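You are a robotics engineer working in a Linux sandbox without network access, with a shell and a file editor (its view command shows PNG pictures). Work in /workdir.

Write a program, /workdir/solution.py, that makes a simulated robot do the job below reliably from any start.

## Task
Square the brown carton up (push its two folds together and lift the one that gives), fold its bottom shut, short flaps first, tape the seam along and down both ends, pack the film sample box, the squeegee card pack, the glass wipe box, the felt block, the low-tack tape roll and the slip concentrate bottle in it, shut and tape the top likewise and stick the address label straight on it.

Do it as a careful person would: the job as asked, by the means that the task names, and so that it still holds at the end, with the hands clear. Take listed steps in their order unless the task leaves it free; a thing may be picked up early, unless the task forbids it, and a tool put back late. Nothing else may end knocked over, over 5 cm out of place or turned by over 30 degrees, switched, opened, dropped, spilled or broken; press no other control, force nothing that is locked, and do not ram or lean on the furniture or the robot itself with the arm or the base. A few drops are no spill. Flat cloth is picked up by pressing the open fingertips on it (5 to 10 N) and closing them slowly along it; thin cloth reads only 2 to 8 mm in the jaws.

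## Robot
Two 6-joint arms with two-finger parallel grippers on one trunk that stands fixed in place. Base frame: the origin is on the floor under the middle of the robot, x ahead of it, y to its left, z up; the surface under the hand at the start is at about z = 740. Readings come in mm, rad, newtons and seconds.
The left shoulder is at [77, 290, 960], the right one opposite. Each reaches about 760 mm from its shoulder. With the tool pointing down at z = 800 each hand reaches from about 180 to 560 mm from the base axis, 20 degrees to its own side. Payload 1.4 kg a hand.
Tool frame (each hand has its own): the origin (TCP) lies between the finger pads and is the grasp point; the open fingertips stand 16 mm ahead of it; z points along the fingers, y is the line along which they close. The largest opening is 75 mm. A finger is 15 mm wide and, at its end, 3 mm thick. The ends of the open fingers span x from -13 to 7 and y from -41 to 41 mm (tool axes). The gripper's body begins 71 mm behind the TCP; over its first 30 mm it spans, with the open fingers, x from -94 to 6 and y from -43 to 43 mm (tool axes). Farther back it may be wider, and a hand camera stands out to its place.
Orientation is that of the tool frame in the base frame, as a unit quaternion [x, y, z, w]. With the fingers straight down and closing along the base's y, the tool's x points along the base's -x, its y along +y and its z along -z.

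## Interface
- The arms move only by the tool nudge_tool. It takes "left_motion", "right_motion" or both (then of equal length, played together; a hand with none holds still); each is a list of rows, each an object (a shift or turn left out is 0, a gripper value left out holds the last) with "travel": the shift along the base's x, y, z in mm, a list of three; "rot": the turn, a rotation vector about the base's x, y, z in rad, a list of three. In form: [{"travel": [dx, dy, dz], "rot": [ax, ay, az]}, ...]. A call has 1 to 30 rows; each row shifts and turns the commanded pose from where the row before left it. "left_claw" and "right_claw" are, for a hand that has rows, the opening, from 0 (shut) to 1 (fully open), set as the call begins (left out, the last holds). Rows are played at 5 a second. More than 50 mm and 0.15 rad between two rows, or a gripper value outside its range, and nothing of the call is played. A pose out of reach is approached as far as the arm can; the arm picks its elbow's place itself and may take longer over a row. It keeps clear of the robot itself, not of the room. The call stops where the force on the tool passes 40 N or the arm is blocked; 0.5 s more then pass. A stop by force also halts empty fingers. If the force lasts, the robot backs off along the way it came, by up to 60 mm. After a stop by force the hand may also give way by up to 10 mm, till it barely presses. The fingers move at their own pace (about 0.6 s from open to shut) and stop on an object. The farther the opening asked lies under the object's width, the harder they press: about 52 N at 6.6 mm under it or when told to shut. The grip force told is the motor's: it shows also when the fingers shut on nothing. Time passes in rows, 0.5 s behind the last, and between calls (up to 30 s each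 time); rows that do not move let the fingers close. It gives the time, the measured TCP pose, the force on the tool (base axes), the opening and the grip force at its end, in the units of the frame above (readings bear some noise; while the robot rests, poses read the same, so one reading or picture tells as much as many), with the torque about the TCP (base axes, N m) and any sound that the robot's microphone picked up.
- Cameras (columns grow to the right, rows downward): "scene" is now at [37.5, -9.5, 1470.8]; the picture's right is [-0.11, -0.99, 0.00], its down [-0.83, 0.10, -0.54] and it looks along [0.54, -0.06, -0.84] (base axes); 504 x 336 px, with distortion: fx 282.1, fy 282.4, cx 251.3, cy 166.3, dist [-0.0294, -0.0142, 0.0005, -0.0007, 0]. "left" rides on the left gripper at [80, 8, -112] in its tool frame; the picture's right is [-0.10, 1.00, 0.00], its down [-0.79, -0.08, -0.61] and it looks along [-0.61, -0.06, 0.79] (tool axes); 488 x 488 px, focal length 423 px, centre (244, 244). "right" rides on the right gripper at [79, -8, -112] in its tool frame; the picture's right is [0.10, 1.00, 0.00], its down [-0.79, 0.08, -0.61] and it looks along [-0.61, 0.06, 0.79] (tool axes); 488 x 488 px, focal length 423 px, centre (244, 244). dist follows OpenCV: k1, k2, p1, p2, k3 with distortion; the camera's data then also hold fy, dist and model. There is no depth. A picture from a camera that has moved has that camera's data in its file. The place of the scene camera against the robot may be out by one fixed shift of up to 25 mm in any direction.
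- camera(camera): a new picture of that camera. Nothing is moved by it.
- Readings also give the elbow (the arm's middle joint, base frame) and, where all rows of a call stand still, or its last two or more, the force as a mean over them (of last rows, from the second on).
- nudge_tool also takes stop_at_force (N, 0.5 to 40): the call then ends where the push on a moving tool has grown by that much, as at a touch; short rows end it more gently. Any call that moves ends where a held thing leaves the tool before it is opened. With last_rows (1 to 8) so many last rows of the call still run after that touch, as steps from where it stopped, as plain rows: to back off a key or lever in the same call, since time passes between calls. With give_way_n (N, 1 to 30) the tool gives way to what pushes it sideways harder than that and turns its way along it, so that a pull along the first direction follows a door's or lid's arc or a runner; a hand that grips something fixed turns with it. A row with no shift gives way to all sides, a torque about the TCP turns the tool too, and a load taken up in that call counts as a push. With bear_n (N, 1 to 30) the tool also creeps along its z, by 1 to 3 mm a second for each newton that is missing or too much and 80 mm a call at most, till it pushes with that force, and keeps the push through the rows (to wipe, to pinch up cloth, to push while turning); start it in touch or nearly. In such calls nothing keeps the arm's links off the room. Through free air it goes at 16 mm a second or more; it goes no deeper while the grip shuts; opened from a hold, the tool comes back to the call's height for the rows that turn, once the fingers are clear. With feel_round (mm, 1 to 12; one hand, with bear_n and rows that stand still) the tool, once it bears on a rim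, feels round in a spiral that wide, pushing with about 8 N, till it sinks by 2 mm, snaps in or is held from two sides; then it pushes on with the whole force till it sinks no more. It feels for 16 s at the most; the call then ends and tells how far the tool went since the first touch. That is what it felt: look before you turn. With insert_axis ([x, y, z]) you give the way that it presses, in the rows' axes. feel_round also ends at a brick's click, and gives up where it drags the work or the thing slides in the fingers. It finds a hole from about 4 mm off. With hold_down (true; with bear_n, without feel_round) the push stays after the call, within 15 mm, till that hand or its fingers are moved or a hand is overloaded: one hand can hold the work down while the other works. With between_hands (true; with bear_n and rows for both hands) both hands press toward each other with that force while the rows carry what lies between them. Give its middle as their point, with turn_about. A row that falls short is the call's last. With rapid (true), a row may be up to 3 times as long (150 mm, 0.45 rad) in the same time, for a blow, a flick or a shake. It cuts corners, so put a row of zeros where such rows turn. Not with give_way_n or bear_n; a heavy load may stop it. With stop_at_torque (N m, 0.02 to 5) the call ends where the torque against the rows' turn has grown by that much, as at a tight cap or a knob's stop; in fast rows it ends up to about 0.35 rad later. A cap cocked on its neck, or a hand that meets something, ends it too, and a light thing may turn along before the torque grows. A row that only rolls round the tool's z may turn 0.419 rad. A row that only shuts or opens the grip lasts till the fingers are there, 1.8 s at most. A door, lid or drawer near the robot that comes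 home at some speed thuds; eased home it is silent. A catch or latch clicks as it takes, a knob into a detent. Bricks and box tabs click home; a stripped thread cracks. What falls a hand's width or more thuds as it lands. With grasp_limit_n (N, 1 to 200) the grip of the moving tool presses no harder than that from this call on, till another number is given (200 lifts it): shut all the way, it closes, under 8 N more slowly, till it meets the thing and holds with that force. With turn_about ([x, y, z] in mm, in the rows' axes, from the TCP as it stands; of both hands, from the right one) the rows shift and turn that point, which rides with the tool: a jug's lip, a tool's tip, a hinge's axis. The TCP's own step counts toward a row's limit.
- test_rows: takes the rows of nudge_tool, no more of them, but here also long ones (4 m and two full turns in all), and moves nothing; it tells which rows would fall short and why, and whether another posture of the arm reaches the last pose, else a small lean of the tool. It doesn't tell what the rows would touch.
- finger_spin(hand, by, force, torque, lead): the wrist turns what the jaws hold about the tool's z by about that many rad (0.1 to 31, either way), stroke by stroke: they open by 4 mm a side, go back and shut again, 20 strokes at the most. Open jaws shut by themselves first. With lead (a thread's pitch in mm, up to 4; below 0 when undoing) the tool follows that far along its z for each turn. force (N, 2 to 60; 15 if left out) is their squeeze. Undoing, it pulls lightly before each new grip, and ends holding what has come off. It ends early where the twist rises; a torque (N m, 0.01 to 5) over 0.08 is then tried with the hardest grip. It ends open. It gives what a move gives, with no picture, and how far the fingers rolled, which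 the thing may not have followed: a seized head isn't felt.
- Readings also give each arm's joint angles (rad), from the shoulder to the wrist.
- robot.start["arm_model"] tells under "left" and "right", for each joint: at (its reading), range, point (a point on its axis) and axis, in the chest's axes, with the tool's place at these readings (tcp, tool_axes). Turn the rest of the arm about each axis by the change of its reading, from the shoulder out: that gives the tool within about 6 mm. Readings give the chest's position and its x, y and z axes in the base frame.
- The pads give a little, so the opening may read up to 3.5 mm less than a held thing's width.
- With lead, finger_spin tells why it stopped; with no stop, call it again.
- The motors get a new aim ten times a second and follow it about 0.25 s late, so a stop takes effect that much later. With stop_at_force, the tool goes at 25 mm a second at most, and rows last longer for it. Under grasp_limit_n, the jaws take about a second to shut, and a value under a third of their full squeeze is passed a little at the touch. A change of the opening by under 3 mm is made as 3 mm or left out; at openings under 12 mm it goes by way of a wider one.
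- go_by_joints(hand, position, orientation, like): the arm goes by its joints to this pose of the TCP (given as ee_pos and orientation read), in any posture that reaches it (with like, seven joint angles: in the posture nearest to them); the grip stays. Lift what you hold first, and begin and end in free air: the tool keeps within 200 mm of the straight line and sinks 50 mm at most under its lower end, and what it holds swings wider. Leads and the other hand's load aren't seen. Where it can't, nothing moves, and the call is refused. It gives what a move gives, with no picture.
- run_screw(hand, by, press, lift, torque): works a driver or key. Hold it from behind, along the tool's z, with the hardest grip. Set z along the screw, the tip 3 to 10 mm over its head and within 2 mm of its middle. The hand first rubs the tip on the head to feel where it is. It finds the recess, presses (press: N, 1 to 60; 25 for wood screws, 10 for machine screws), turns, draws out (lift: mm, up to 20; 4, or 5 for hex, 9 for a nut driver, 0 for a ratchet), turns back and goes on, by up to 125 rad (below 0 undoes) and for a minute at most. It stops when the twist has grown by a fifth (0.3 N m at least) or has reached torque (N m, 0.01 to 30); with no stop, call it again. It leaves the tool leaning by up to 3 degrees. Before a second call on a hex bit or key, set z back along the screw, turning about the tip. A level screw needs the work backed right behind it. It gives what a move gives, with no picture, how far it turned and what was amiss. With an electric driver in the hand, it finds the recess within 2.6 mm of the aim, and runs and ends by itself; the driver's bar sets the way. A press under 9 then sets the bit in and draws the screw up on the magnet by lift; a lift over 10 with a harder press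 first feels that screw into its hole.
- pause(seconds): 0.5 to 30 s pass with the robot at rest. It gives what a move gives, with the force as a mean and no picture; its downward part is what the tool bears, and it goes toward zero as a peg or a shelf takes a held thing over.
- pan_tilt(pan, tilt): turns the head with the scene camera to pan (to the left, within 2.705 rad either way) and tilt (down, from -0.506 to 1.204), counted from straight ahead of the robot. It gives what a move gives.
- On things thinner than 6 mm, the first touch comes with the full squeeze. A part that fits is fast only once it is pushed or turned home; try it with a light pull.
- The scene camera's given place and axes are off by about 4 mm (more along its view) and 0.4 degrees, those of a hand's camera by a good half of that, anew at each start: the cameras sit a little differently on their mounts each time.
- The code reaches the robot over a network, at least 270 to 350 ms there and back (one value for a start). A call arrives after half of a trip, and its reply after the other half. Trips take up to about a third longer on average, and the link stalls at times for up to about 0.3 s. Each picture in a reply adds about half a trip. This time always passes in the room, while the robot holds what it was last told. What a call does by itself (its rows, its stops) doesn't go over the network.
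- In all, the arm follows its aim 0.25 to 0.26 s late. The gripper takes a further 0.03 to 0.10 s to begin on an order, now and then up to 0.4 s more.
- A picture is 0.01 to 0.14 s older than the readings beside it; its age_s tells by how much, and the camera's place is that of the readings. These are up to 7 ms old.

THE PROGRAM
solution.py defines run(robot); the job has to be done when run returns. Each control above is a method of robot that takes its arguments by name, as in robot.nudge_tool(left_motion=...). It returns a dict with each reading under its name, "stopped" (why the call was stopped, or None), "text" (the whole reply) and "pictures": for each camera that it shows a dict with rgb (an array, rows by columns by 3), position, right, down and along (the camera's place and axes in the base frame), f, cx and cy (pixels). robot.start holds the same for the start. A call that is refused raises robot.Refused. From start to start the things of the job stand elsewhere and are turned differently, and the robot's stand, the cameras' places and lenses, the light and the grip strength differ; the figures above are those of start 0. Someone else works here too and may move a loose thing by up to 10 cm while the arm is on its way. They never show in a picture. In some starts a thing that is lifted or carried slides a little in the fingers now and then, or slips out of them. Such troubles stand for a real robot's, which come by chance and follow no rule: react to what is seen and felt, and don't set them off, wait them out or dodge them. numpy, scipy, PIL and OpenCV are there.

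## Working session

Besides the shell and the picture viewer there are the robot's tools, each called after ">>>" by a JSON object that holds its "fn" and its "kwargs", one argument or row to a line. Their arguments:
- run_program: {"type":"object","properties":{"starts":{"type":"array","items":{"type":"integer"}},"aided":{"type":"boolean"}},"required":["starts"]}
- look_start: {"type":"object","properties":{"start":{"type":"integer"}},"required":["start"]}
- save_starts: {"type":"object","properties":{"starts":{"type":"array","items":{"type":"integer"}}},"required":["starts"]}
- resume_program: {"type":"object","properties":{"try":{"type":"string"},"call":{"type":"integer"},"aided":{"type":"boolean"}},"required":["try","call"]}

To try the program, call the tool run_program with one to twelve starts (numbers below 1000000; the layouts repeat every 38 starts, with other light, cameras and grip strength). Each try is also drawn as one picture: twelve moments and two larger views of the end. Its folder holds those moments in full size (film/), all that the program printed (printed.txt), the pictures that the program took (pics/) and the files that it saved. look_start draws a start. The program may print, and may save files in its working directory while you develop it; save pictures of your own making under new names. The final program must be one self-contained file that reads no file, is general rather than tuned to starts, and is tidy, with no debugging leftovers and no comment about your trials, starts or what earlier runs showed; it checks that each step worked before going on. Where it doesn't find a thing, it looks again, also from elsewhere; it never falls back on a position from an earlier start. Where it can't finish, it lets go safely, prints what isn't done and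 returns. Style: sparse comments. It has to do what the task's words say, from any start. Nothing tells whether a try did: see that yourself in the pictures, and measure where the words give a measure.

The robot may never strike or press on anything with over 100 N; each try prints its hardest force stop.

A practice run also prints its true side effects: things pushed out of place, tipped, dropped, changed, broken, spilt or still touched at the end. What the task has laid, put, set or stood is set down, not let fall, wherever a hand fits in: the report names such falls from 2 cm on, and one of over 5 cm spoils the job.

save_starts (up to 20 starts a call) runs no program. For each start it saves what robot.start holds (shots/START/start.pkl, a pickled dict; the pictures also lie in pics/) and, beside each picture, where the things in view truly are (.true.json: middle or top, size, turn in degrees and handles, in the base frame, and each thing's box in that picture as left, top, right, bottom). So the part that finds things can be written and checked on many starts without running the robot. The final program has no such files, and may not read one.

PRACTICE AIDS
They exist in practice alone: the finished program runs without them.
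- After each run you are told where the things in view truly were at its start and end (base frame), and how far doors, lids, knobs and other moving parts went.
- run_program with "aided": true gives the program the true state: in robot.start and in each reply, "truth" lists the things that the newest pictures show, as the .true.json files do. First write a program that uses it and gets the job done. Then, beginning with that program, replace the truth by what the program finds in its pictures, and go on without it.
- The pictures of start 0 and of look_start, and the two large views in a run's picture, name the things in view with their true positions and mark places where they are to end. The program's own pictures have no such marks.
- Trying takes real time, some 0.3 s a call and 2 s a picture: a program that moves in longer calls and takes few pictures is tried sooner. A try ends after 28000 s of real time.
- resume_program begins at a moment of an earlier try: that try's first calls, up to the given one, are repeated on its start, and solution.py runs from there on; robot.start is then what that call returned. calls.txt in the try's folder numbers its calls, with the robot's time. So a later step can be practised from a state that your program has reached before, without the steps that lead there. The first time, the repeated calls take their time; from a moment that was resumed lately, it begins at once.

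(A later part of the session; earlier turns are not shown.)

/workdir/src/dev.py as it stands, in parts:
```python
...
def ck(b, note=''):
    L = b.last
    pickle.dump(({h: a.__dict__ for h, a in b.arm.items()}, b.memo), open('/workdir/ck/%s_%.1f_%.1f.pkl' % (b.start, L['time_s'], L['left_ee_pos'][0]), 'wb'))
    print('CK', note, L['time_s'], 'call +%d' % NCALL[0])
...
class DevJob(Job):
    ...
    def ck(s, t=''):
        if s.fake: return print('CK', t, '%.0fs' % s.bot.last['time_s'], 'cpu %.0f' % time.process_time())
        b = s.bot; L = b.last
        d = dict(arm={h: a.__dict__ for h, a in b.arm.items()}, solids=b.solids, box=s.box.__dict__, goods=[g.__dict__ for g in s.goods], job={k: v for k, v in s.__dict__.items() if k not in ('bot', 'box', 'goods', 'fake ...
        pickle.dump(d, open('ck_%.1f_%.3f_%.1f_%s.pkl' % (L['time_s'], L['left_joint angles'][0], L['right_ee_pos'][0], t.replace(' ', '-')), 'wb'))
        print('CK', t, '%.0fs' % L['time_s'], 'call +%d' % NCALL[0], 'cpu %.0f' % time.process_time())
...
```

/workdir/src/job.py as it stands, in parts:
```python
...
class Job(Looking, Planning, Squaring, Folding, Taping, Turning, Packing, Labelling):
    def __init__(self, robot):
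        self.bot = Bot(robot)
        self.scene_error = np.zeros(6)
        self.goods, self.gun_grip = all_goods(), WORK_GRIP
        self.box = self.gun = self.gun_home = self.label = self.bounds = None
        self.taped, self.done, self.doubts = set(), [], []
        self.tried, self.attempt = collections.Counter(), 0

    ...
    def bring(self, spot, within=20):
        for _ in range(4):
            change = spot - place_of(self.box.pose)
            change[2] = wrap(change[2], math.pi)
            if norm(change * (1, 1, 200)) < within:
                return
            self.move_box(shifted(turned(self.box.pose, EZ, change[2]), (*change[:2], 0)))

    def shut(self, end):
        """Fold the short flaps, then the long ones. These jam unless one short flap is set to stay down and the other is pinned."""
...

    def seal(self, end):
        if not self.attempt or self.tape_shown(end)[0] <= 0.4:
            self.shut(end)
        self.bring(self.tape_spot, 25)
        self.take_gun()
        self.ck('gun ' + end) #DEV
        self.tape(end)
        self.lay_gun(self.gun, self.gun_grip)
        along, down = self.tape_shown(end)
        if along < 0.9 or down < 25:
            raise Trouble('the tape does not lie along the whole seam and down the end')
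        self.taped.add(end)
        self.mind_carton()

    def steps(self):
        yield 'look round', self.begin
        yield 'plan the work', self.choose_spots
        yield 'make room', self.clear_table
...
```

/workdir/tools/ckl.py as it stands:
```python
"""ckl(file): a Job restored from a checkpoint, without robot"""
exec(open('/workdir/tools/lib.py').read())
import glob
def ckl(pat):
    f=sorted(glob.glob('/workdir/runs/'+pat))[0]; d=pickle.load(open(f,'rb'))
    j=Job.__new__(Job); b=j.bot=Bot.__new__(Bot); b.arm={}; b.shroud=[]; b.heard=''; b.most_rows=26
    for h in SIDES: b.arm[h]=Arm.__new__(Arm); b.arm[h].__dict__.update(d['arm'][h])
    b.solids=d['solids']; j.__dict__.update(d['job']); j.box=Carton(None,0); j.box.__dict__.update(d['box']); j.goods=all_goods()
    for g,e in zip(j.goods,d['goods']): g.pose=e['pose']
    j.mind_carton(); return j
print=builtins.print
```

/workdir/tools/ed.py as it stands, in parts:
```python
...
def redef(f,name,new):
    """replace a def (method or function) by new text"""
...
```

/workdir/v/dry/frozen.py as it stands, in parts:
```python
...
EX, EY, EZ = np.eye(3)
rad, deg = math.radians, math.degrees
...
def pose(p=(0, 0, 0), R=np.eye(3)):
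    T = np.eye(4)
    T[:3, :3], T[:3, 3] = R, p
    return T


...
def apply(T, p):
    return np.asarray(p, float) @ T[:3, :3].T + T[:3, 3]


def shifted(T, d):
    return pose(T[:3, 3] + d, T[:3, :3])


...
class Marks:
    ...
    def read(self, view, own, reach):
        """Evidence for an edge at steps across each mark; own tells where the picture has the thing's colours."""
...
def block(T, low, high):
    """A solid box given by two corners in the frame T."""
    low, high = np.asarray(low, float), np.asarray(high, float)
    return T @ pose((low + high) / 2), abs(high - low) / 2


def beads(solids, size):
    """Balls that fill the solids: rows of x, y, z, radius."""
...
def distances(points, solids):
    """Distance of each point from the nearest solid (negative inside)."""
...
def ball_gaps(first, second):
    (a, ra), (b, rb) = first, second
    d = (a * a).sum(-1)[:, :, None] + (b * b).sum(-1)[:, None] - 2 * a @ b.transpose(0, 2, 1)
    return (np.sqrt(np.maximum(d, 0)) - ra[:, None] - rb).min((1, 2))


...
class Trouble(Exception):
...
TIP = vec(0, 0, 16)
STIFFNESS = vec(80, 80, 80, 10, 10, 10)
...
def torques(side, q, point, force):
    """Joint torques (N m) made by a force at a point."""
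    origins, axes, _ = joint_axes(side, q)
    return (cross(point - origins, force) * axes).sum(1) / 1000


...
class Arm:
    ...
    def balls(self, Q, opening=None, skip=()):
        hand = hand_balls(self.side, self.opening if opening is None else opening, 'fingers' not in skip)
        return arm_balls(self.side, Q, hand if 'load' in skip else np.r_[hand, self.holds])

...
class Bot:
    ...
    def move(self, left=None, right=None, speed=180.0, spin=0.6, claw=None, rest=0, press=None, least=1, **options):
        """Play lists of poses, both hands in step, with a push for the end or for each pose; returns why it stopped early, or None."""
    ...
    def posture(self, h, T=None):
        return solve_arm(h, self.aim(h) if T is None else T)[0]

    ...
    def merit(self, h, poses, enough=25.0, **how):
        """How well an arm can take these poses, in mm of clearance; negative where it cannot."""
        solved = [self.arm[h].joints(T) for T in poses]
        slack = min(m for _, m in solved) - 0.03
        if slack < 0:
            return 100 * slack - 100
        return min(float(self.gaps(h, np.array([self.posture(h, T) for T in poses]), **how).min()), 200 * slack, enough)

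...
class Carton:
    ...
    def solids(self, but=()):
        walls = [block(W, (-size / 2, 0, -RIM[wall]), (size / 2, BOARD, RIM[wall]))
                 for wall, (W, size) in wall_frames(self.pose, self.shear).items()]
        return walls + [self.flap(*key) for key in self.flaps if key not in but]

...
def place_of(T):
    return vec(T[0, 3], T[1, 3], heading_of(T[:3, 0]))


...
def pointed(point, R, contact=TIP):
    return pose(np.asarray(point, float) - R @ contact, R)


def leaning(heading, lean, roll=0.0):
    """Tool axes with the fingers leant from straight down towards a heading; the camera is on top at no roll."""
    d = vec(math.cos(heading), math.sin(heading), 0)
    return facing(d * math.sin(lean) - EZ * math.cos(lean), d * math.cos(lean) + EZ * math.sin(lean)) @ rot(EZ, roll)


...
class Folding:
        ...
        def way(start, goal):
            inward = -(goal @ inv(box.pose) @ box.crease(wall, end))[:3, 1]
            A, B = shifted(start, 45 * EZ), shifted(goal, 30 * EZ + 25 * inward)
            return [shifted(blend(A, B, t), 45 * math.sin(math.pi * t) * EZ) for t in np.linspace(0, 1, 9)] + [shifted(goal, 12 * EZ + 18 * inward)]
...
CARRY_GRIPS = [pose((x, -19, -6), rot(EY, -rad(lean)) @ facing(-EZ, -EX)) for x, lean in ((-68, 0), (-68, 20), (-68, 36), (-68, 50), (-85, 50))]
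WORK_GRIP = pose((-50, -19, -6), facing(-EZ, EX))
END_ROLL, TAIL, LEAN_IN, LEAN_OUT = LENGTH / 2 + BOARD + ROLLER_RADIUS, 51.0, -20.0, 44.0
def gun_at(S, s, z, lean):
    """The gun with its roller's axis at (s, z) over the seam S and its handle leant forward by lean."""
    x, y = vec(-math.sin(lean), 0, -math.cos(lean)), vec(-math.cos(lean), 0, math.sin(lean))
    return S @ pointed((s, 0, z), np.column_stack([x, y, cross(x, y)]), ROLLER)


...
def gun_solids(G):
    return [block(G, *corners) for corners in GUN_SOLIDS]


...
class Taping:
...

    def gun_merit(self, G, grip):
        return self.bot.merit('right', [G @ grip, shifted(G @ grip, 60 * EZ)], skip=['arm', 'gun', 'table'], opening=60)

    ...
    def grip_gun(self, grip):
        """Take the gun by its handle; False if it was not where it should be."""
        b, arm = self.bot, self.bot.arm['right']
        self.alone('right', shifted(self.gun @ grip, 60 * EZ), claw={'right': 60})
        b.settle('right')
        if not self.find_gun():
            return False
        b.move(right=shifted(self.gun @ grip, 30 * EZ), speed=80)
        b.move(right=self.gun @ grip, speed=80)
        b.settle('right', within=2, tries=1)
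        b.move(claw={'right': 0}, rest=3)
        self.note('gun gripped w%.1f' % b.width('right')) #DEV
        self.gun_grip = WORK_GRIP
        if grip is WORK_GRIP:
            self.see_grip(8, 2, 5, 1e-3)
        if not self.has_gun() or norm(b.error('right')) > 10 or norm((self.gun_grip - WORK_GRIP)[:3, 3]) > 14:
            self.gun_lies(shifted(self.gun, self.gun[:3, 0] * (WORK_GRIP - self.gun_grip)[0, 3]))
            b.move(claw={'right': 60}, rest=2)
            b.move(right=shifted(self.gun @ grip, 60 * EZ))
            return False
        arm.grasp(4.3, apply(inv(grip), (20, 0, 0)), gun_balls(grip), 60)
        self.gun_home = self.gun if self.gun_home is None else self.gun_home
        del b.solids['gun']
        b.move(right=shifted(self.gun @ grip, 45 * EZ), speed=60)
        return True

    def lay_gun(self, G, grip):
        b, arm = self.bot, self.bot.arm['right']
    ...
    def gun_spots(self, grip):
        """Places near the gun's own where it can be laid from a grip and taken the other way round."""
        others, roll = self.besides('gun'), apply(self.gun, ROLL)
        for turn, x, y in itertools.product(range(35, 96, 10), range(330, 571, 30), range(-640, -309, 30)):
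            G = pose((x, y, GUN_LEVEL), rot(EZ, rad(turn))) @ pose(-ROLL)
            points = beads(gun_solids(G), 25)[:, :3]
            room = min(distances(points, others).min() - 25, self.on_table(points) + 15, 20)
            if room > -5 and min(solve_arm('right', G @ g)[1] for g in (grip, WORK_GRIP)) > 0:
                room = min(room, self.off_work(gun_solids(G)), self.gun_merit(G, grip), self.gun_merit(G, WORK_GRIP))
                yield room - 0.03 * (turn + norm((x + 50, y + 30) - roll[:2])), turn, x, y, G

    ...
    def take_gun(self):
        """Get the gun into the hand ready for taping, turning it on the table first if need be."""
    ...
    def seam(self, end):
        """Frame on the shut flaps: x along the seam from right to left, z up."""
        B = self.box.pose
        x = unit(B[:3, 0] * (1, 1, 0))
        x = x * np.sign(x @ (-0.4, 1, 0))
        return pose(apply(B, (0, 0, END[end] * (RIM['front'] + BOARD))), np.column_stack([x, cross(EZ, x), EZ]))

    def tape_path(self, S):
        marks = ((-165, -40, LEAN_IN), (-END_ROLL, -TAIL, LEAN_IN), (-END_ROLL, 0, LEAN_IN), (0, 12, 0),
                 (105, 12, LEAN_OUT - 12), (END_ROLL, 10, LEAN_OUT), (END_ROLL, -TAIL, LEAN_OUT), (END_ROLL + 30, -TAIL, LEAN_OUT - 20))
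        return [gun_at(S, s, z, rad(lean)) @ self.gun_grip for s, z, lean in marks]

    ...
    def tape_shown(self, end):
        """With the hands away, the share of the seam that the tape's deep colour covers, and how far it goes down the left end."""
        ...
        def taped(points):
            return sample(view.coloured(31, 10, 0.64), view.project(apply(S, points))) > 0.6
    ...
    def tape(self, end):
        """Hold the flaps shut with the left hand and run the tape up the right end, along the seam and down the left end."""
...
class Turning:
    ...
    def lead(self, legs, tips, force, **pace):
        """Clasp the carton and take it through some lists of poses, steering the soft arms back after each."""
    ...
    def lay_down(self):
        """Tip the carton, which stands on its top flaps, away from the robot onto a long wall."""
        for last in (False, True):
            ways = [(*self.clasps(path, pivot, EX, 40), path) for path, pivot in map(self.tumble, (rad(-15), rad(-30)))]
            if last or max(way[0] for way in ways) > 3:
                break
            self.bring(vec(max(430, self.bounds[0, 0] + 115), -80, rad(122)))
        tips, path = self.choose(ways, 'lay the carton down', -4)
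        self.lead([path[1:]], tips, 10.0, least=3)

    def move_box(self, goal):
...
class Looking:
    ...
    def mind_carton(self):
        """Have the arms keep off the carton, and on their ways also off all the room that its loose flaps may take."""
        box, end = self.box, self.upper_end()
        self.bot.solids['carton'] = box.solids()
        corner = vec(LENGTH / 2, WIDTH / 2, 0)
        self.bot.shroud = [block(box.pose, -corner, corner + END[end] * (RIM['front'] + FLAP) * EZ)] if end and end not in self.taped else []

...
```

```bash
cd /workdir; for r in 194 199 204 200; do echo == $r; grep -B14 -A1 "^fold and tape" runs/104_start$r/log.txt | cut -c1-150 | grep -v "heard: rip$"; done; cat src/square.py
```

```text
== 194
CK held 1411s call +705 cpu 156
  roll (-125.5, -51.0) [-126.   -1.  -52.] F [-0. -0.  0.] nobox 
  roll (-125.5, -51.0) [-128.   -3.  -51.] F [-6. -1.  0.] nobox 
  roll (-125.5, -30) [-127.   -2.  -33.] F [-5. -0. -1.] nobox 
  roll (-125.5, -9) [-124.   -0.  -10.] F [-4. -1. -1.] nobox 
  roll (-125.5, -9) [-127.   -0.   -9.] F [-0.  1.  0.] nobox 
  roll (-103, 15) [-102.    1.   14.] F [ 0.  1. -0.] nobox 
  miss [-12.  -3.  -6.]
  roll (-102, 12) [-116.   -2.    4.] F [-2. -0.  5.] nobox 
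  miss [-39.   2. -29.]
fold and tape the top: the roller has left its track
CK trouble 1436s call +721 cpu 156
== 199
   gun gripped w21.9 1247s nobox  | l e-1,0,0 F0,0,0 r e-1,0,-2 F1,0,-2 
   grip v109 [-4.9 -0.1  2.5  0. ]
CK gun top 1249s call +582 cpu 115
survey v110 1258s 0.91 0.99 48 at 419,-84,794 y-36 sh89 Ft49/? Bt51/? Lt90/? Rt86/?
   grip v111 [-3.8 -2.1  0.   4.7]
   seam held 1269s nobox  | l e-5,8,2 F-3,3,20 r e0,0,-7 F0,1,-2 
survey v112 1269s 0.91 0.98 46 at 417,-84,794 y-36 sh89 Ft90/? Bt90/? Lt90/? Rt90/?
CK held 1269s call +593 cpu 116
  roll (-125.5, -51.0) [-129.   -1.  -50.] F [-0. -1. -1.] nobox 
  roll (-125.5, -51.0) [-129.   -0.  -49.] F [-5. -1. -2.] nobox 
  roll (-125.5, -30) [-130.    1.  -31.] F [-6.  1. -3.] nobox 
  roll (-125.5, -9) [-125.    0.   -6.] F [-5.  1. -2.] nobox 
  roll (-125.5, -9) [-124.    3.  -11.] F [ 0.  0. -3.] nobox 
fold and tape the top: the tape has not taken
CK trouble 1287s call +605 cpu 116
== 204
   gun gripped w21.8 1303s nobox  | l e-1,0,-1 F0,0,-1 r e-1,1,-2 F-1,0,0 
   grip v125 [-1.2 -0.   1.4 -0. ]
CK gun top 1305s call +601 cpu 162
survey v126 1314s 0.91 0.99 49 at 414,-89,794 y-38 sh89 Ft47/? Bt52/? Lt90/? Rt87/?
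   grip v127 [-0.6 -2.5 -0.   5.8]
   seam held 1325s nobox  | l e-4,10,2 F-3,3,20 r e-3,0,0 F1,1,0 
survey v128 1325s 0.92 0.99 46 at 413,-89,794 y-38 sh89 Ft90/? Bt90/? Lt90/? Rt90/?
CK held 1325s call +612 cpu 164
  roll (-125.5, -51.0) [-129.   -1.  -51.] F [-1. -1.  1.] nobox 
  roll (-125.5, -51.0) [-128.    1.  -52.] F [-6. -2.  1.] nobox 
  roll (-125.5, -30) [-130.    1.  -31.] F [-6. -0.  0.] nobox 
  roll (-125.5, -9) [-124.    1.   -9.] F [-5. -1.  0.] nobox 
  roll (-125.5, -9) [-126.    1.  -10.] F [-1. -1.  2.] nobox 
fold and tape the top: the tape has not taken
CK trouble 1344s call +625 cpu 164
== 200
  roll (-45, 12) [-40.   1.  13.] F [-0. -0.  7.] nobox 
   >> [600.3] heard: rip, rip
  roll (8, 12) [ 8. -0. 15.] F [-1.  2. 11.] nobox 
   >> [612.7] heard: rip, rip, rip
  roll (60, 12) [62.  0. 14.] F [-1.  2.  9.] nobox 
  roll (102, 12) [101.   1.  13.] F [-0.  1.  6.] nobox 
   choose hold the carton [8.3, 30, 120, 55, 180]
CK side 627s call +272 cpu 100
  roll (103, 12) [100.  -0.  15.] F [-0.  1.  1.] nobox 
   >> [631.0] right hand out of reach, approached as far as the arm can: row 9 (row 9: the arm would meet the other arm; short by 4.0 mm and 0.017 rad
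   >> [632.7] right hand out of reach, approached as far as the arm can: row 4 (row 4: the arm would meet the other arm; short by 4.0 mm and 0.017 rad
  miss [-29.   3.  44.]
fold and tape the bottom: the roller has left its track
CK trouble 633s call +275 cpu 100


# ---------------------------------------------------------------- squaring

def in_plane(lean, pitch):
    """Tool axes in the flat carton's frame: fingers leant towards its right fold, and pitched towards its top."""
    return rot(EX, rad(pitch)) @ facing((math.sin(rad(lean)), 0, -math.cos(rad(lean))), -EY)


def lying_on(F, angle):
    return lying(*apply(F, (WIDTH / 2 * math.cos(rad(angle)), 0, 0))[:2], heading_of(F[:3, 0]), rad(angle))


def right_corner(angle):
    return vec(LENGTH / 2 + WIDTH * math.cos(rad(angle)), 0, BOARD + WIDTH * math.sin(rad(angle)))


def diagonal(angle):
    return unit(vec(-LENGTH / 2, 0, BOARD) - right_corner(angle))


def prop(pitch, lean):
    return pointed((-LENGTH / 2 - 2, 0, 0), in_plane(lean, pitch))


def raiser(pitch, angle):
    R = in_plane(np.interp(angle, (18, 35, 65, 95), (-6, 2, 13, 22)), pitch)
    return pointed(right_corner(angle) + (np.interp(angle, (2, 25), (3, 7)), 0, 0) + R[:, 2] * np.interp(angle, (2, 14, 50), (9.2, 10, 18)), R)


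def fork(pitch, angle, opening=30.0):
    half = rad(angle) / 2
    inward = vec(-math.cos(half), 0, -math.sin(half))
    depth = (opening / 2 - BOARD * math.cos(half)) / math.tan(half) - BOARD * math.sin(half)
    return pointed(right_corner(angle) + depth * inward, in_plane(-np.clip(90 - angle / 2, 28, 58), pitch))


class Squaring:
    def ground(self, B):
        """Frame on the table under the middle of the front wall, x to the right fold."""
        x = unit(B[:3, 0] * (1, 1, 0))
        middle = B[:3, 3] - x * WIDTH / 2 * math.cos(self.box.shear)
        return pose((middle[0], middle[1], TABLE), np.column_stack([x, cross(EZ, x), EZ]))

    def squaring_merit(self, F, skip=()):
        """How well the hands can square the carton on the frame F, and with what pitch each."""
        b, how = self.bot, dict(skip=['arm', 'table', 'carton', *skip], opening=0)
        left = max((b.merit('left', [F @ prop(p, 25), F @ prop(p, 40), shifted(F @ prop(p, 25), 50 * EZ)], **how) - 0.4 * abs(p - 8), p) for p in (8, 0, 16, 24))
        right = max((b.merit('right', [F @ raiser(p, a) for a in (2, 50, 95)] + [F @ fork(p, 32, 17) @ pose((0, 0, -65)), F @ fork(p, 90), F @ fork(p, 140)], **how) - 0.4 * abs(p - 8), p)
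                    for p in (8, 16, 24, 32))
        return min(left[0], right[0]), left[1], right[1]

    def flat_spot(self, skip=()):
        """The place nearest to the flat carton's at which it can be squared well."""
        here = place_of(self.box.pose)
        others = self.besides('carton', *skip)
        places = [here] + [vec(x, y, rad(a)) for x in range(350, 511, 20) for y in range(-190, 51, 20) for a in (-90, -100, -80, -110, -70)]

        def effort(x):
            return norm(x[:2] - here[:2]) + 150 * abs(wrap(x[2] - here[2]))
        best = (-1e3, here)
        for x in sorted(places, key=effort):
            toll = 0.03 * effort(x) + (6 + 10 * abs(wrap(x[2] + math.pi / 2))) * (effort(x) > 0)
            points = beads(lying(*x).solids(), 40)[:, :3]
            room = min(distances(points, others).min() - 15, self.on_table(points) + 50, 25) if effort(x) else 25
            F = self.ground(lying(*x).pose)
            if room - toll > best[0]:
                room = min(room, self.squaring_merit(F, skip)[0])
            if room - toll > best[0] + 1:
                with self.supposing(lying_on(F, 86), skip):
                    room = min(room, max((way[0] + 5 for way in self.pinches('bottom', self.tape_spot)), default=-100))
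                best = max(best, (room - toll, x), key=rating)
        print('   flat spot', best[0], here, best[1]) #DEV
        return best[1]

    def flat_change(self, goal):
        change = goal - place_of(self.box.pose)
        return np.r_[change[:2], wrap(change[2])]

    def slide_flat(self, goal):
        """Slide and turn the flat carton with a fingertip of each hand on it."""
        b, here = self.bot, place_of(self.box.pose)
        change = self.flat_change(goal)
        change *= min(1, rad(50) / (abs(change[2]) + 1e-6))
        path = [level(*(here + t * change), TABLE + 11) for t in np.linspace(0, 1, 7)]

        def options(h):
            for spot, lean, veer in itertools.product([(x, y, 0) for x in (-130, -70, 0, 70, 130) for y in (-85, 0, 85)], (20, 35, 50), (0, 20)):
                points = [apply(P, spot) for P in path]
                poses = [pointed(p, leaning(heading_of(p - (60, SIGN[h] * 300, 0)) + SIGN[h] * rad(-veer), rad(lean), math.pi)) for p in points]
                yield b.merit(h, poses[::3] + [shifted(poses[0], 40 * EZ)], 15, skip=['arm', 'table', 'carton'], opening=0) - 0.05 * lean, vec(*spot), poses

        def pairs():
            lefts, rights = ([o for o in options(h) if o[0] > -5] for h in SIDES)
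            balls = [[b.arm[h].balls(np.array([b.posture(h, T) for T in o[2][::3]]), 0) for o in group] for h, group in zip(SIDES, (lefts, rights))]
            for (left, one), (right, two) in itertools.product(zip(lefts, balls[0]), zip(rights, balls[1])):
                if norm(left[1] - right[1]) > 135:
                    yield min(left[0], right[0], ball_gaps(one, two).min() - 35) - 0.02 * norm(left[1] + right[1]), left[2], right[2]
        poses = dict(zip(SIDES, self.choose(pairs(), 'slide the carton', -10)))
        self.together(**{h: shifted(poses[h][0], 40 * EZ) for h in SIDES}, claw={'left': 0, 'right': 0})
        if self.stirred():
            return
        b.move(**{h: poses[h][0] for h in SIDES}, speed=50)
        b.move(press={h: -7 * EZ for h in SIDES}, least=3)
        b.move(**{h: poses[h][1:] for h in SIDES}, speed=50, rest=1)
        self.note('slid') #DEV
        b.move(press={h: np.zeros(3) for h in SIDES}, least=2)
        b.move(**{h: shifted(poses[h][-1], 40 * EZ) for h in SIDES}, speed=90)
        self.box = lying(*(here + change))
        self.retire()
        self.find_flat()

    def open_flat(self, squeeze):
        """Push the two folds together and lift the right one, which gives."""
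        b, box = self.bot, self.box
        F = self.ground(box.pose)
        _, low, high = self.squaring_merit(F)
        x = F[:3, 0]
        left, right = F @ prop(low, 25), F @ raiser(high, 2.2)
        self.together(left=shifted(left, 45 * EZ - 13 * x), right=shifted(right, 45 * EZ + 12 * x), claw={'left': 0, 'right': 0})
        if self.stirred():
            return
        b.move(left=shifted(left, 18 * EZ - 13 * x), right=shifted(right, 18 * EZ + 12 * x), speed=80)
        b.settle(*SIDES)
        b.move(left=shifted(left, -13 * x), right=shifted(right, 12 * x), speed=40)
        b.move(left=left, right=right, speed=40)
        b.move(press={'left': squeeze * x - 2 * EZ, 'right': -squeeze * x + 0.5 * EZ}, least=10)
        b.move(right=[F @ raiser(high, a) for a in (6, 12)], speed=10)
        self.note('lift') #DEV
        for angles, force in (((18, 25), squeeze - 10), ((35, 45), 6), ((55, 65, 75), 4), ((85, 95), 3.5)):
            push = force * F[:3, :3] @ diagonal(angles[-1])
            stop = b.move(right=[F @ raiser(high, a) for a in angles], press={'right': push, 'left': -(push @ x) * x - 2 * EZ}, speed=45)
            self.note('arc') #DEV
            if stop or norm(b.error('right')) > 25:
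                break
        back = [F @ raiser(high, a) for a in range(angles[-1], min(angles[-1], 45) - 1, -10)]
        b.move(right=back, press={h: np.zeros(3) for h in SIDES}, speed=70)
        b.move(left=shifted(left, 50 * EZ - 25 * x), right=shifted(back[-1], 45 * EZ + 35 * x), speed=80)
        self.resurvey([lying_on(F, shear) for shear in (43, 2.2, 20, 65)])

    def set_square(self, most):
        """Bend the walls past square, so far that they spring back to it."""
        b, box = self.bot, self.box
        F, start = self.ground(box.pose), deg(box.shear)
        _, low, high = self.squaring_merit(F)
        x = F[:3, 0]
        left, right = F @ prop(low, 40), F @ fork(high, start, 17 if start < 50 else 30)
        self.together(left=shifted(left, 30 * EZ - 20 * x), right=right @ pose((0, 0, -55)), claw={'left': 0, 'right': 30})
        if self.stirred():
            return
        b.move(left=shifted(left, 12 * EZ - 10 * x), right=right @ pose((0, 0, -30)), speed=60)
        b.settle(*SIDES)
        b.move(left=[shifted(left, -10 * x), left], right=[right @ pose((0, 0, -10)), right], speed=30)
        # A wide fork would clamp the fold while it is sharp.
        for until, opening, force in ((max(start, 42), 17, 8), (58, 17, 6), (75, 30, 5), (100, 30, 5))[2 * (start >= 50):]:
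            push, angles = force * F[:3, :3] @ diagonal(until), np.linspace(start, max(start, until), 4)[1:]
            stop = b.move(right=[F @ fork(high, a, opening) for a in angles], claw={'right': opening}, speed=45,
                          press={'right': push - 7 * EZ * (until == 100), 'left': -(push @ x) * x - 2 * EZ})
            self.note('fork') #DEV
            if stop or norm(b.error('left')) > 20:
                raise Trouble('the walls do not give')
            start = angles[-1]
        b.move(left=shifted(left, 12 * EZ - 35 * x), right=F @ fork(high, 104), press={'left': np.zeros(3), 'right': -10 * EZ - 1.5 * x}, speed=45)
        b.move(left=b.reachable('left', shifted(left, 70 * EZ - 130 * x)), speed=120)
        self.note('alone') #DEV
        b.move(right=[F @ fork(high, a) for a in np.linspace(110, most, 5)], press={'right': -5.5 * EZ}, speed=45, rest=5)
        self.note('most') #DEV
        b.move(right=[F @ fork(high, a) for a in np.linspace(most, 92, 6)[1:]], press={'right': -2 * EZ}, speed=50)
        b.move(right=[F @ fork(high, 86) @ pose((0, 0, z)) for z in (-5, -50)], press={'right': np.zeros(3)}, speed=50)
        self.resurvey([lying_on(F, shear) for shear in (86, 45, 65, 105)])
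```

```bash
cd /workdir; export OMP_NUM_THREADS=1; cp -r src bak/src_ctx20a; tools/e <<'E'
sub('turn','''            if last or max(way[0] for way in ways) > 3:
                break
''','''            if last or max(way[0] for way in ways) > 3 and self.box.pose[0, 3] < self.tape_spot[0] + 45:
                break
''')
sub('turn','''        self.lead([path[1:]], tips, 10.0, least=3)
''','''        # Held too lightly the carton is not lifted; held too hard it does not swing.
        self.lead([path[1:]], tips, 10.0 if self.tried['lay the carton down', ] % 2 else 8.0, least=3)
''')
redef('job','seal','''    def seal(self, end):
        along, down = self.tape_shown(end) if self.attempt else (0, 0)
        if self.rolled != end or along < 0.9 or down < 25:
            if along <= 0.4:
                self.shut(end)
            self.bring(self.tape_spot, 25)
            self.take_gun()
            self.ck('gun ' + end) #DEV
            self.tape(end)
            self.rolled = end
            self.lay_gun(self.gun, self.gun_grip)
            along, down = self.tape_shown(end)
        if along < 0.9 or down < 25:
            raise Trouble('the tape does not lie along the whole seam and down the end')
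        self.taped.add(end)
        self.mind_carton()
''')
sub('job','self.box = self.gun = self.gun_home = self.label = self.bounds = None','self.box = self.gun = self.gun_home = self.label = self.bounds = self.rolled = None')
sub('tape','''    def gun_merit(self, G, grip):
''','''    def off_label(self, G):
        """How far a gun at G lies from under the label's free end."""
        return distances(beads(gun_solids(G), 20)[:, :3], [block(self.label, (-57, -38, -75), (-33, 38, 0))]).min() - 10

    def gun_merit(self, G, grip):
''')
sub('tape','''        del b.solids['gun']
''','''        del b.solids['gun']
        if self.off_label(self.gun) < 3:
            self.gun = shifted(self.gun, -40 * self.label[:3, 0])
            b.move(right=shifted(self.gun @ grip, 3 * EZ), speed=40)
''')
sub('tape','''self.gun_merit(G, grip), self.gun_merit(G, WORK_GRIP))
''','''self.gun_merit(G, grip), self.gun_merit(G, WORK_GRIP), self.off_label(G) - 8)
''')
E
grep -n "def beads" -A12 src/*.py | head -20; cat > /tmp/t4.py <<'E'
exec(open('/workdir/tools/ckl.py').read())
import re
seen=set()
for run in sorted(glob.glob('/workdir/runs/104_*')+glob.glob('/workdir/runs/101_*')+glob.glob('/workdir/runs/100_*')+glob.glob('/workdir/runs/0[789]*'),reverse=True):
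    lay=int(run.split('start')[1])%38
    fs=sorted(glob.glob(run+'/ck_*_shut-bottom.pkl'),key=lambda f:float(f.split('ck_')[1].split('_')[0]))
    if lay in seen or not fs: continue
    try:
        j=ckl(fs[-1].split('runs/')[1]); j.attempt=0
        if j.gun_home is not None: continue
        o=j.off_label(j.gun)
        if j.gun_merit(j.gun,WORK_GRIP)>0: print(lay,run[-8:],'home %.0f'%o,'work grip'); seen.add(lay); continue
        grips = [(j.gun_merit(j.gun, grip) - 3 * k, grip) for k, grip in enumerate(CARRY_GRIPS)]; grip=max(grips,key=rating)[1]
        new=max(j.gun_spots(grip),key=rating)
        f=j.off_label; j.off_label=lambda G:99
        old=max(j.gun_spots(grip),key=rating)
        print(lay,run[-8:],'home %.0f'%o,'old %.1f'%old[0],old[1:4],'%.0f'%f(old[4]),'new %.1f'%new[0],new[1:4],'%.0f'%f(new[4])); seen.add(lay)
    except Exception as e: print(lay,run,repr(e)[:60])
print(sorted(set(range(38))-seen))
E
timeout 550 python3 /tmp/t4.py
```

```text
src/room.py:15:def beads(solids, size):
src/room.py-16-    """Balls that fill the solids: rows of x, y, z, radius."""
src/room.py-17-    out = []
src/room.py-18-    for T, half in solids:
src/room.py-19-        n = np.maximum(1, np.round(2 * half / size)).astype(int)
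src/room.py-20-        cells = np.stack(np.meshgrid(*[(2 * np.arange(k) + 1) / k - 1 for k in n]), -1).reshape(-1, 3) * half
src/room.py-21-        out += [np.c_[apply(T, cells), np.full(len(cells), 0.8 * norm(half / n))]]
src/room.py-22-    return np.concatenate(out)
src/room.py-23-
src/room.py-24-
src/room.py-25-def placed(T, balls):
src/room.py-26-    return np.c_[apply(T, balls[:, :3]), balls[:, 3]]
src/room.py-27-
14 start204 home 64 work grip
13 start203 home 94 old 18.6 (35, 390, -430) 105 new 18.6 (35, 390, -430) 105
12 start202 home 72 old 18.6 (35, 420, -520) 121 new 18.6 (35, 420, -520) 121
11 start201 home 25 old 18.5 (35, 390, -490) 31 new 18.5 (35, 390, -490) 31
10 start200 home 67 old 18.6 (35, 420, -520) 106 new 18.6 (35, 420, -520) 106
9 start199 home -5 old 16.5 (35, 420, -400) 75 new 16.5 (35, 420, -400) 75
8 start198 home 98 old 18.8 (35, 390, -520) 106 new 18.8 (35, 390, -520) 106
6 start196 home -13 old 18.3 (45, 330, -400) 21 new 17.2 (55, 330, -430) 28
5 start195 home 20 old 18.9 (35, 360, -520) 53 new 18.9 (35, 360, -520) 53
4 start194 home 21 old 18.7 (35, 450, -520) 60 new 18.7 (35, 450, -520) 60
2 start192 home 21 old 18.6 (35, 450, -460) 46 new 18.6 (35, 450, -460) 46
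1 start191 home 21 old 18.5 (35, 510, -430) 67 new 18.5 (35, 510, -430) 67
33 start185 home 32 old 17.1 (35, 420, -370) 65 new 17.1 (35, 420, -370) 65
22 start174 home 21 old 17.8 (35, 480, -550) 51 new 17.8 (35, 480, -550) 51
21 start173 home 20 old 18.5 (35, 420, -520) 59 new 18.5 (35, 420, -520) 59
20 start172 home 21 old 18.7 (35, 420, -520) 53 new 18.7 (35, 420, -520) 53
19 start171 home 80 old 18.4 (45, 450, -370) 76 new 18.4 (45, 450, -370) 76
18 start170 home 57 old 18.3 (45, 450, -430) 95 new 18.3 (45, 450, -430) 95
17 start169 home 96 old 18.1 (45, 510, -370) 94 new 18.1 (45, 510, -370) 94
16 start168 home 72 old 15.1 (35, 540, -550) 87 new 15.1 (35, 540, -550) 87
15 start167 home 20 old 18.6 (35, 450, -430) 66 new 18.6 (35, 450, -430) 66
7 start159 home 23 old 16.8 (55, 330, -520) 16 new 7.7 (45, 330, -550) 33
0 start152 home 20 old 18.5 (35, 450, -550) 40 new 18.5 (35, 450, -550) 40
37 _start75 home 99 old 18.7 (35, 450, -520) 108 new 18.7 (35, 450, -520) 108
36 _start74 home 20 old 18.5 (45, 450, -370) 43 new 18.5 (45, 450, -370) 43
35 _start73 home 20 old 18.6 (35, 390, -460) 44 new 18.6 (35, 390, -460) 44
32 _start70 home 126 old 18.8 (35, 390, -460) 142 new 18.8 (35, 390, -460) 142
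3 start117 home 29 old 17.7 (45, 570, -400) 44 new 17.7 (45, 570, -400) 44
30 start106 home 20 old 17.8 (35, 510, -550) 91 new 17.8 (35, 510, -550) 91
27 start103 home 31 old 18.2 (35, 420, -490) 37 new 18.2 (35, 420, -490) 37
31 _start69 home 62 old 18.6 (35, 360, -400) 80 new 18.6 (35, 360, -400) 80
29 _start67 home 101 old 18.7 (35, 480, -550) 121 new 18.7 (35, 480, -550) 121
28 _start66 home 89 old 18.6 (35, 390, -460) 133 new 18.6 (35, 390, -460) 133
26 _start64 home 21 old 17.2 (35, 390, -370) 95 new 17.2 (35, 390, -370) 95
25 _start63 home 56 old 17.7 (45, 480, -370) 71 new 17.7 (45, 480, -370) 71
24 _start62 home 133 old 18.8 (35, 420, -430) 150 new 18.8 (35, 420, -430) 150
[23, 34]
```

```bash
cd /workdir; export OMP_NUM_THREADS=1; tools/e <<'E'
sub('tape','''        self.gun_home = self.gun if self.gun_home is None else self.gun_home
        del b.solids['gun']
        if self.off_label(self.gun) < 3:
            self.gun = shifted(self.gun, -40 * self.label[:3, 0])
            b.move(right=shifted(self.gun @ grip, 3 * EZ), speed=40)
        b.move(right=shifted(self.gun @ grip, 45 * EZ), speed=60)
''','''        drawn = [shifted(self.gun, -k * self.label[:3, 0]) for k in range(0, 36, 5)]
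        self.gun = next((G for G in drawn if self.off_label(G) > 3), drawn[-1])
        self.gun_home = self.gun if self.gun_home is None else self.gun_home
        del b.solids['gun']
        b.move(right=[shifted(self.gun @ grip, z * EZ) for z in (4, 45)], speed=60)
''')
sub('tape','self.off_label(G) - 8)','self.off_label(G))')
E
cat > /tmp/t5.py <<'E'
exec(open('/workdir/tools/ckl.py').read())
for run in ['104_start191','104_start194','104_start200','101_start168','104_start192','104_start203']:
    fs=sorted(glob.glob('/workdir/runs/'+run+'/ck_*_side.pkl'),key=lambda f:float(f.split('ck_')[1].split('_')[0]))
    j=ckl(fs[0].split('runs/')[1]); b=j.bot; left=b.arm['left']; S=j.seam('bottom')
    postures = np.array([b.posture('right', T) for T in j.tape_path(S)[4:]+[gun_at(S,END_ROLL,-16,rad(52))@j.gun_grip]])
    gun, bare = (b.arm['right'].balls(postures, 22, skip) for skip in ([], ['load']))
    out=[]
    for s, y, heading, lean, roll in itertools.product((-85,-60, -30, 0, 30, 60), (-50,), (75,90,105, 120, 135, 150), (40, 55, 65), (180, 150, 120)):
        T = S @ pointed((s, y, 0), leaning(rad(heading), rad(lean), rad(roll)))
        m = b.merit('left', [shifted(T, 12 * EZ), shifted(T, 45 * EZ)], skip=['arm', 'carton'], opening=0)
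        if m > 0:
            q = b.posture('left', T)
            leading = q - torques('left', q, apply(T, TIP), 16 * EZ) / STIFFNESS
            g=ball_gaps(gun, left.balls(q, 0)); l=ball_gaps(bare, left.balls(leading, 0))
            out.append((round(min(m,g.min()-10,l.min()-58),1),s,heading,lean,roll,round(m),g.round().astype(int).tolist(),l.round().astype(int).tolist()))
    print(run, place_of(j.box.pose)*(1,1,57.3), [l for l in open('/workdir/runs/'+run+'/log.txt') if 'hold the carton' in l][0].strip())
    for o in sorted(out,reverse=True)[:5]: print('  ',o)
    print('   old best',max(o for o in out if o[1]>-80 and o[2]>100 and o[3]<60 and o[4]==180))
E
python3 /tmp/t5.py
```

```text
104_start191 [422.3 -92.8 -44.5] choose hold the carton [8.0, 0, 135, 55, 120]
   (25.0, 60, 135, 65, 120, 25, [39, 52, 49, 48, 54], [103, 92, 106, 103, 96])
   (25.0, 60, 135, 55, 120, 25, [39, 49, 42, 41, 50], [91, 85, 106, 98, 90])
   (25.0, 60, 120, 65, 150, 25, [40, 48, 54, 51, 49], [102, 87, 100, 111, 85])
   (25.0, 60, 120, 65, 120, 25, [40, 48, 59, 55, 46], [106, 90, 98, 109, 86])
   (25.0, 30, 135, 65, 120, 25, [56, 52, 57, 53, 53], [96, 87, 103, 99, 86])
   old best (np.float64(7.2), 30, 120, 55, 180, 25, [17, 32, 41, 34, 37], [76, 69, 86, 92, 71])
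104_start194 [425.1 -86.  -44.3] choose hold the carton [8.7, 30, 120, 55, 180]
   (25.0, 60, 135, 65, 120, 25, [42, 55, 51, 50, 57], [103, 92, 107, 104, 93])
   (25.0, 60, 135, 55, 120, 25, [41, 52, 44, 43, 52], [91, 85, 105, 99, 87])
   (25.0, 30, 135, 65, 120, 25, [59, 49, 60, 55, 49], [96, 85, 99, 99, 83])
   (np.float64(24.9), 60, 120, 65, 120, 25, [43, 45, 60, 57, 43], [106, 87, 95, 106, 83])
   (np.float64(24.1), 60, 120, 65, 150, 25, [43, 45, 56, 53, 45], [102, 85, 97, 107, 82])
   old best (np.float64(9.3), 30, 120, 55, 180, 25, [19, 29, 43, 37, 33], [77, 67, 82, 89, 68])
104_start200 [432.4 -95.5 -44.9] choose hold the carton [8.3, 30, 120, 55, 180]
   (25.0, 60, 135, 65, 120, 25, [42, 53, 51, 49, 57], [103, 92, 107, 103, 92])
   (25.0, 60, 135, 55, 120, 25, [42, 52, 44, 42, 53], [90, 84, 104, 99, 86])
   (np.float64(25.0), 30, 135, 65, 120, 25, [58, 49, 61, 55, 50], [97, 84, 99, 97, 83])
   (np.float64(23.8), 60, 120, 65, 150, 25, [43, 46, 56, 54, 45], [100, 85, 96, 107, 82])
   (np.float64(23.7), 60, 120, 65, 120, 25, [43, 48, 56, 59, 43], [105, 82, 95, 107, 83])
   old best (np.float64(9.0), 30, 120, 55, 180, 25, [20, 29, 43, 37, 29], [75, 67, 81, 88, 67])
101_start168 [463.3 -84.8 -47.3] fold and tape the bottom: found no way to hold the carton
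   (np.float64(9.3), 60, 135, 65, 150, 25, [36, 45, 39, 38, 44], [84, 67, 90, 85, 69])
   (np.float64(8.7), 60, 135, 65, 120, 25, [40, 40, 50, 47, 35], [94, 68, 87, 91, 67])
   (np.float64(4.2), 60, 150, 65, 120, 25, [33, 42, 35, 34, 40], [92, 62, 73, 76, 67])
   (np.float64(2.5), 60, 135, 65, 180, 25, [17, 20, 23, 18, 23], [79, 60, 78, 74, 71])
   (np.float64(1.1), 60, 135, 55, 120, 25, [40, 31, 43, 40, 26], [80, 59, 78, 88, 59])
   old best (np.float64(-7.2), 60, 135, 55, 180, 25, [3, 14, 17, 11, 19], [62, 51, 80, 68, 66])
104_start192 [421.1 -91.5 -40.6] choose hold the carton [16.7, 0, 120, 55, 180]
   (25.0, 60, 135, 65, 150, 25, [37, 45, 38, 37, 42], [103, 92, 101, 98, 97])
   (25.0, 60, 135, 65, 120, 25, [38, 50, 48, 47, 54], [112, 101, 111, 109, 108])
   (25.0, 60, 135, 55, 120, 25, [38, 48, 42, 40, 49], [101, 94, 106, 104, 109])
   (25.0, 60, 120, 65, 150, 25, [39, 54, 53, 51, 56], [109, 107, 125, 118, 111])
   (25.0, 60, 120, 65, 120, 25, [39, 54, 59, 55, 56], [118, 112, 123, 125, 111])
   old best (np.float64(16.7), 0, 120, 55, 180, 25, [27, 44, 59, 53, 48], [82, 78, 100, 99, 89])
104_start203 [ 426.9 -103.2  -50.2] choose hold the carton [2.9, 60, 135, 55, 120]
   (np.float64(12.9), 60, 135, 65, 150, 25, [34, 43, 37, 36, 42], [84, 71, 91, 86, 71])
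   (np.float64(11.1), 60, 135, 65, 120, 25, [38, 42, 48, 45, 42], [93, 71, 89, 93, 69])
   (np.float64(4.7), 60, 150, 65, 120, 25, [31, 40, 33, 32, 38], [92, 63, 73, 75, 68])
   (np.float64(4.1), 60, 135, 55, 120, 25, [38, 34, 41, 38, 34], [80, 62, 82, 90, 62])
   (np.float64(3.4), 60, 135, 65, 180, 25, [15, 18, 21, 16, 21], [79, 61, 77, 73, 72])
   old best (np.float64(-6.2), 60, 120, 55, 180, 25, [11, 20, 25, 18, 18], [71, 52, 70, 80, 52])
```

```bash
cd /workdir; export OMP_NUM_THREADS=1; tools/e <<'E'
sub('tape','yield min(score, 25 if roll == 180 else 8) - 0.02 * abs(s), s,','yield score - 0.02 * abs(s) - 0.4 * max(score, 0) * (roll != 180), s,')
E
grep -h "choose hold the carton" runs/10[014]_*/log.txt | sed 's/.*\[[-0-9.]*, //' | sort | uniq -c | sort -rn; grep -n "1530\|152[0-9]\.[0-9]" runs/104_start192/calls.txt | cut -c1-260 | head -12
```

```text
     27 0, 120, 55, 180]
     14 0, 135, 55, 120]
     11 -30, 120, 55, 180]
      7 0, 105, 55, 180]
      5 30, 120, 55, 180]
      3 60, 135, 55, 120]
      3 30, 135, 55, 120]
729:729 1521.0 s nudge_tool
730:730 1522.0 s nudge_tool
731:731 1522.4 s camera
732:732 1524.2 s nudge_tool
733:733 1525.3 s nudge_tool
734:734 1526.4 s nudge_tool
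735:735 1527.5 s nudge_tool
736:736 1529.0 s nudge_tool
737:737 1530.1 s nudge_tool
```

```bash
cd /workdir; for r in 192 204; do grep -A8 "passed its limit" runs/104_start$r/log.txt | cut -c1-330; done; grep -l "passed its limit" runs/10[01]_*/log.txt | wc -l;  grep -B1 "passed its limit" runs/10[01]_*/log.txt | sed 's/runs.//; s/.log.txt//' | cut -c1-130 | head -40
```

```text
   >> [1530.1] stopped in row 1 (right hand): the force on the tool passed its limit at 40 N (the readings are from after the stop); the commanded pose is now the measured one
   choose lay the label [19.3]
   choose look from close by [29.6, 250, 0.8]
   held label v129 [ 3.2  2.8 -0.8 11.7] 0.96883076 [9, 9, 9]
survey v129 1549s 0.90 0.99 33 at 414,-90,794 y-36 sh89
survey v130 1557s 0.87 0.99 32 at 415,-90,794 y-34 sh89
   rebase right [-4.9 -1.6 -8.5]
survey v131 1578s 0.95 0.79 83 at 413,-91,794 y-36 sh89
   choose press the label on [24.0, 'right', 0, 10]
   >> [1540.7] stopped in row 1 (right hand): the force on the tool passed its limit at 40 N (the readings are from after the stop); the commanded pose is now the measured one
   choose lay the label [19.3]
   choose look from close by [27.5, 10982, 0.7]
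   held label v142 [-3.2  0.5 -1.8 12.3] 0.9892776 [7, 7, 6]
survey v142 1557s 0.91 0.94 18 at 415,-88,794 y-38 sh89
survey v143 1565s 0.87 0.99 29 at 414,-89,794 y-37 sh89
survey v144 1586s 0.96 0.78 84 at 413,-91,794 y-38 sh89
   choose press the label on [24.0, 'right', 0, 10]
survey v146 1592s 0.95 0.83 61 at 413,-90,794 y-37 sh89
6
100_start78-   confirm v118 0.96 0.99 [ 632. -337.  816.]
100_start78:   >> [1406.3] stopped in row 2 (right hand): the force on the tool passed its limit at 40 N (the readings are from af
--
100_start86-   fork 264s box 439,-7,824 yaw-86 z0.97,0.06,0.22 sh48 Rb2 | l e2,2,1 F0,7,4 r e-12,-1,-2 F-3,-8,4 
100_start86:   >> [265.6] stopped in row 2 (left hand): the force on the tool passed its limit at 40 N (the readings are from afte
100_start86:   fork 266s box 437,-12,818 yaw-88 z0.99,0.03,0.13 sh51  | l e0,0,0 F0,0,0 r e0,0,0 F0,0,0 stopped in row 2 (left han
--
100_start87-   INHAND [518.2] red tape [-80.  14.  14.] -> [-80.  16.   8.] w21.8
100_start87:   >> [520.7] stopped in row 2 (right hand): the force on the tool passed its limit at 40 N (the readings are from aft
--
101_start152-   confirm v33 0.80 0.95 [642. -30. 760.]
101_start152:   >> [238.6] stopped in row 5 (left hand): the force on the tool passed its limit at 40 N (the readings are from aft
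101_start152:   dragged 239s nobox  | l e0,0,0 F0,0,0 r e2,-2,3 F0,0,2 stopped in row 5 (left hand): the force on the tool passed 
--
101_start168-   confirm v94 0.85 0.99 [716. 125. 758.]
101_start168:   >> [1105.2] stopped in row 5 (left hand): the force on the tool passed its limit at 40 N (the readings are from af
101_start168:   dragged 1105s nobox  | l e0,0,0 F0,0,0 r e-5,-1,-1 F-1,-1,-1 stopped in row 5 (left hand): the force on the tool p
--
101_start172-   confirm v118 0.92 0.98 [ 582. -388.  816.]
101_start172:   >> [1386.2] stopped in row 1 (right hand): the force on the tool passed its limit at 40 N (the readings are from a
```

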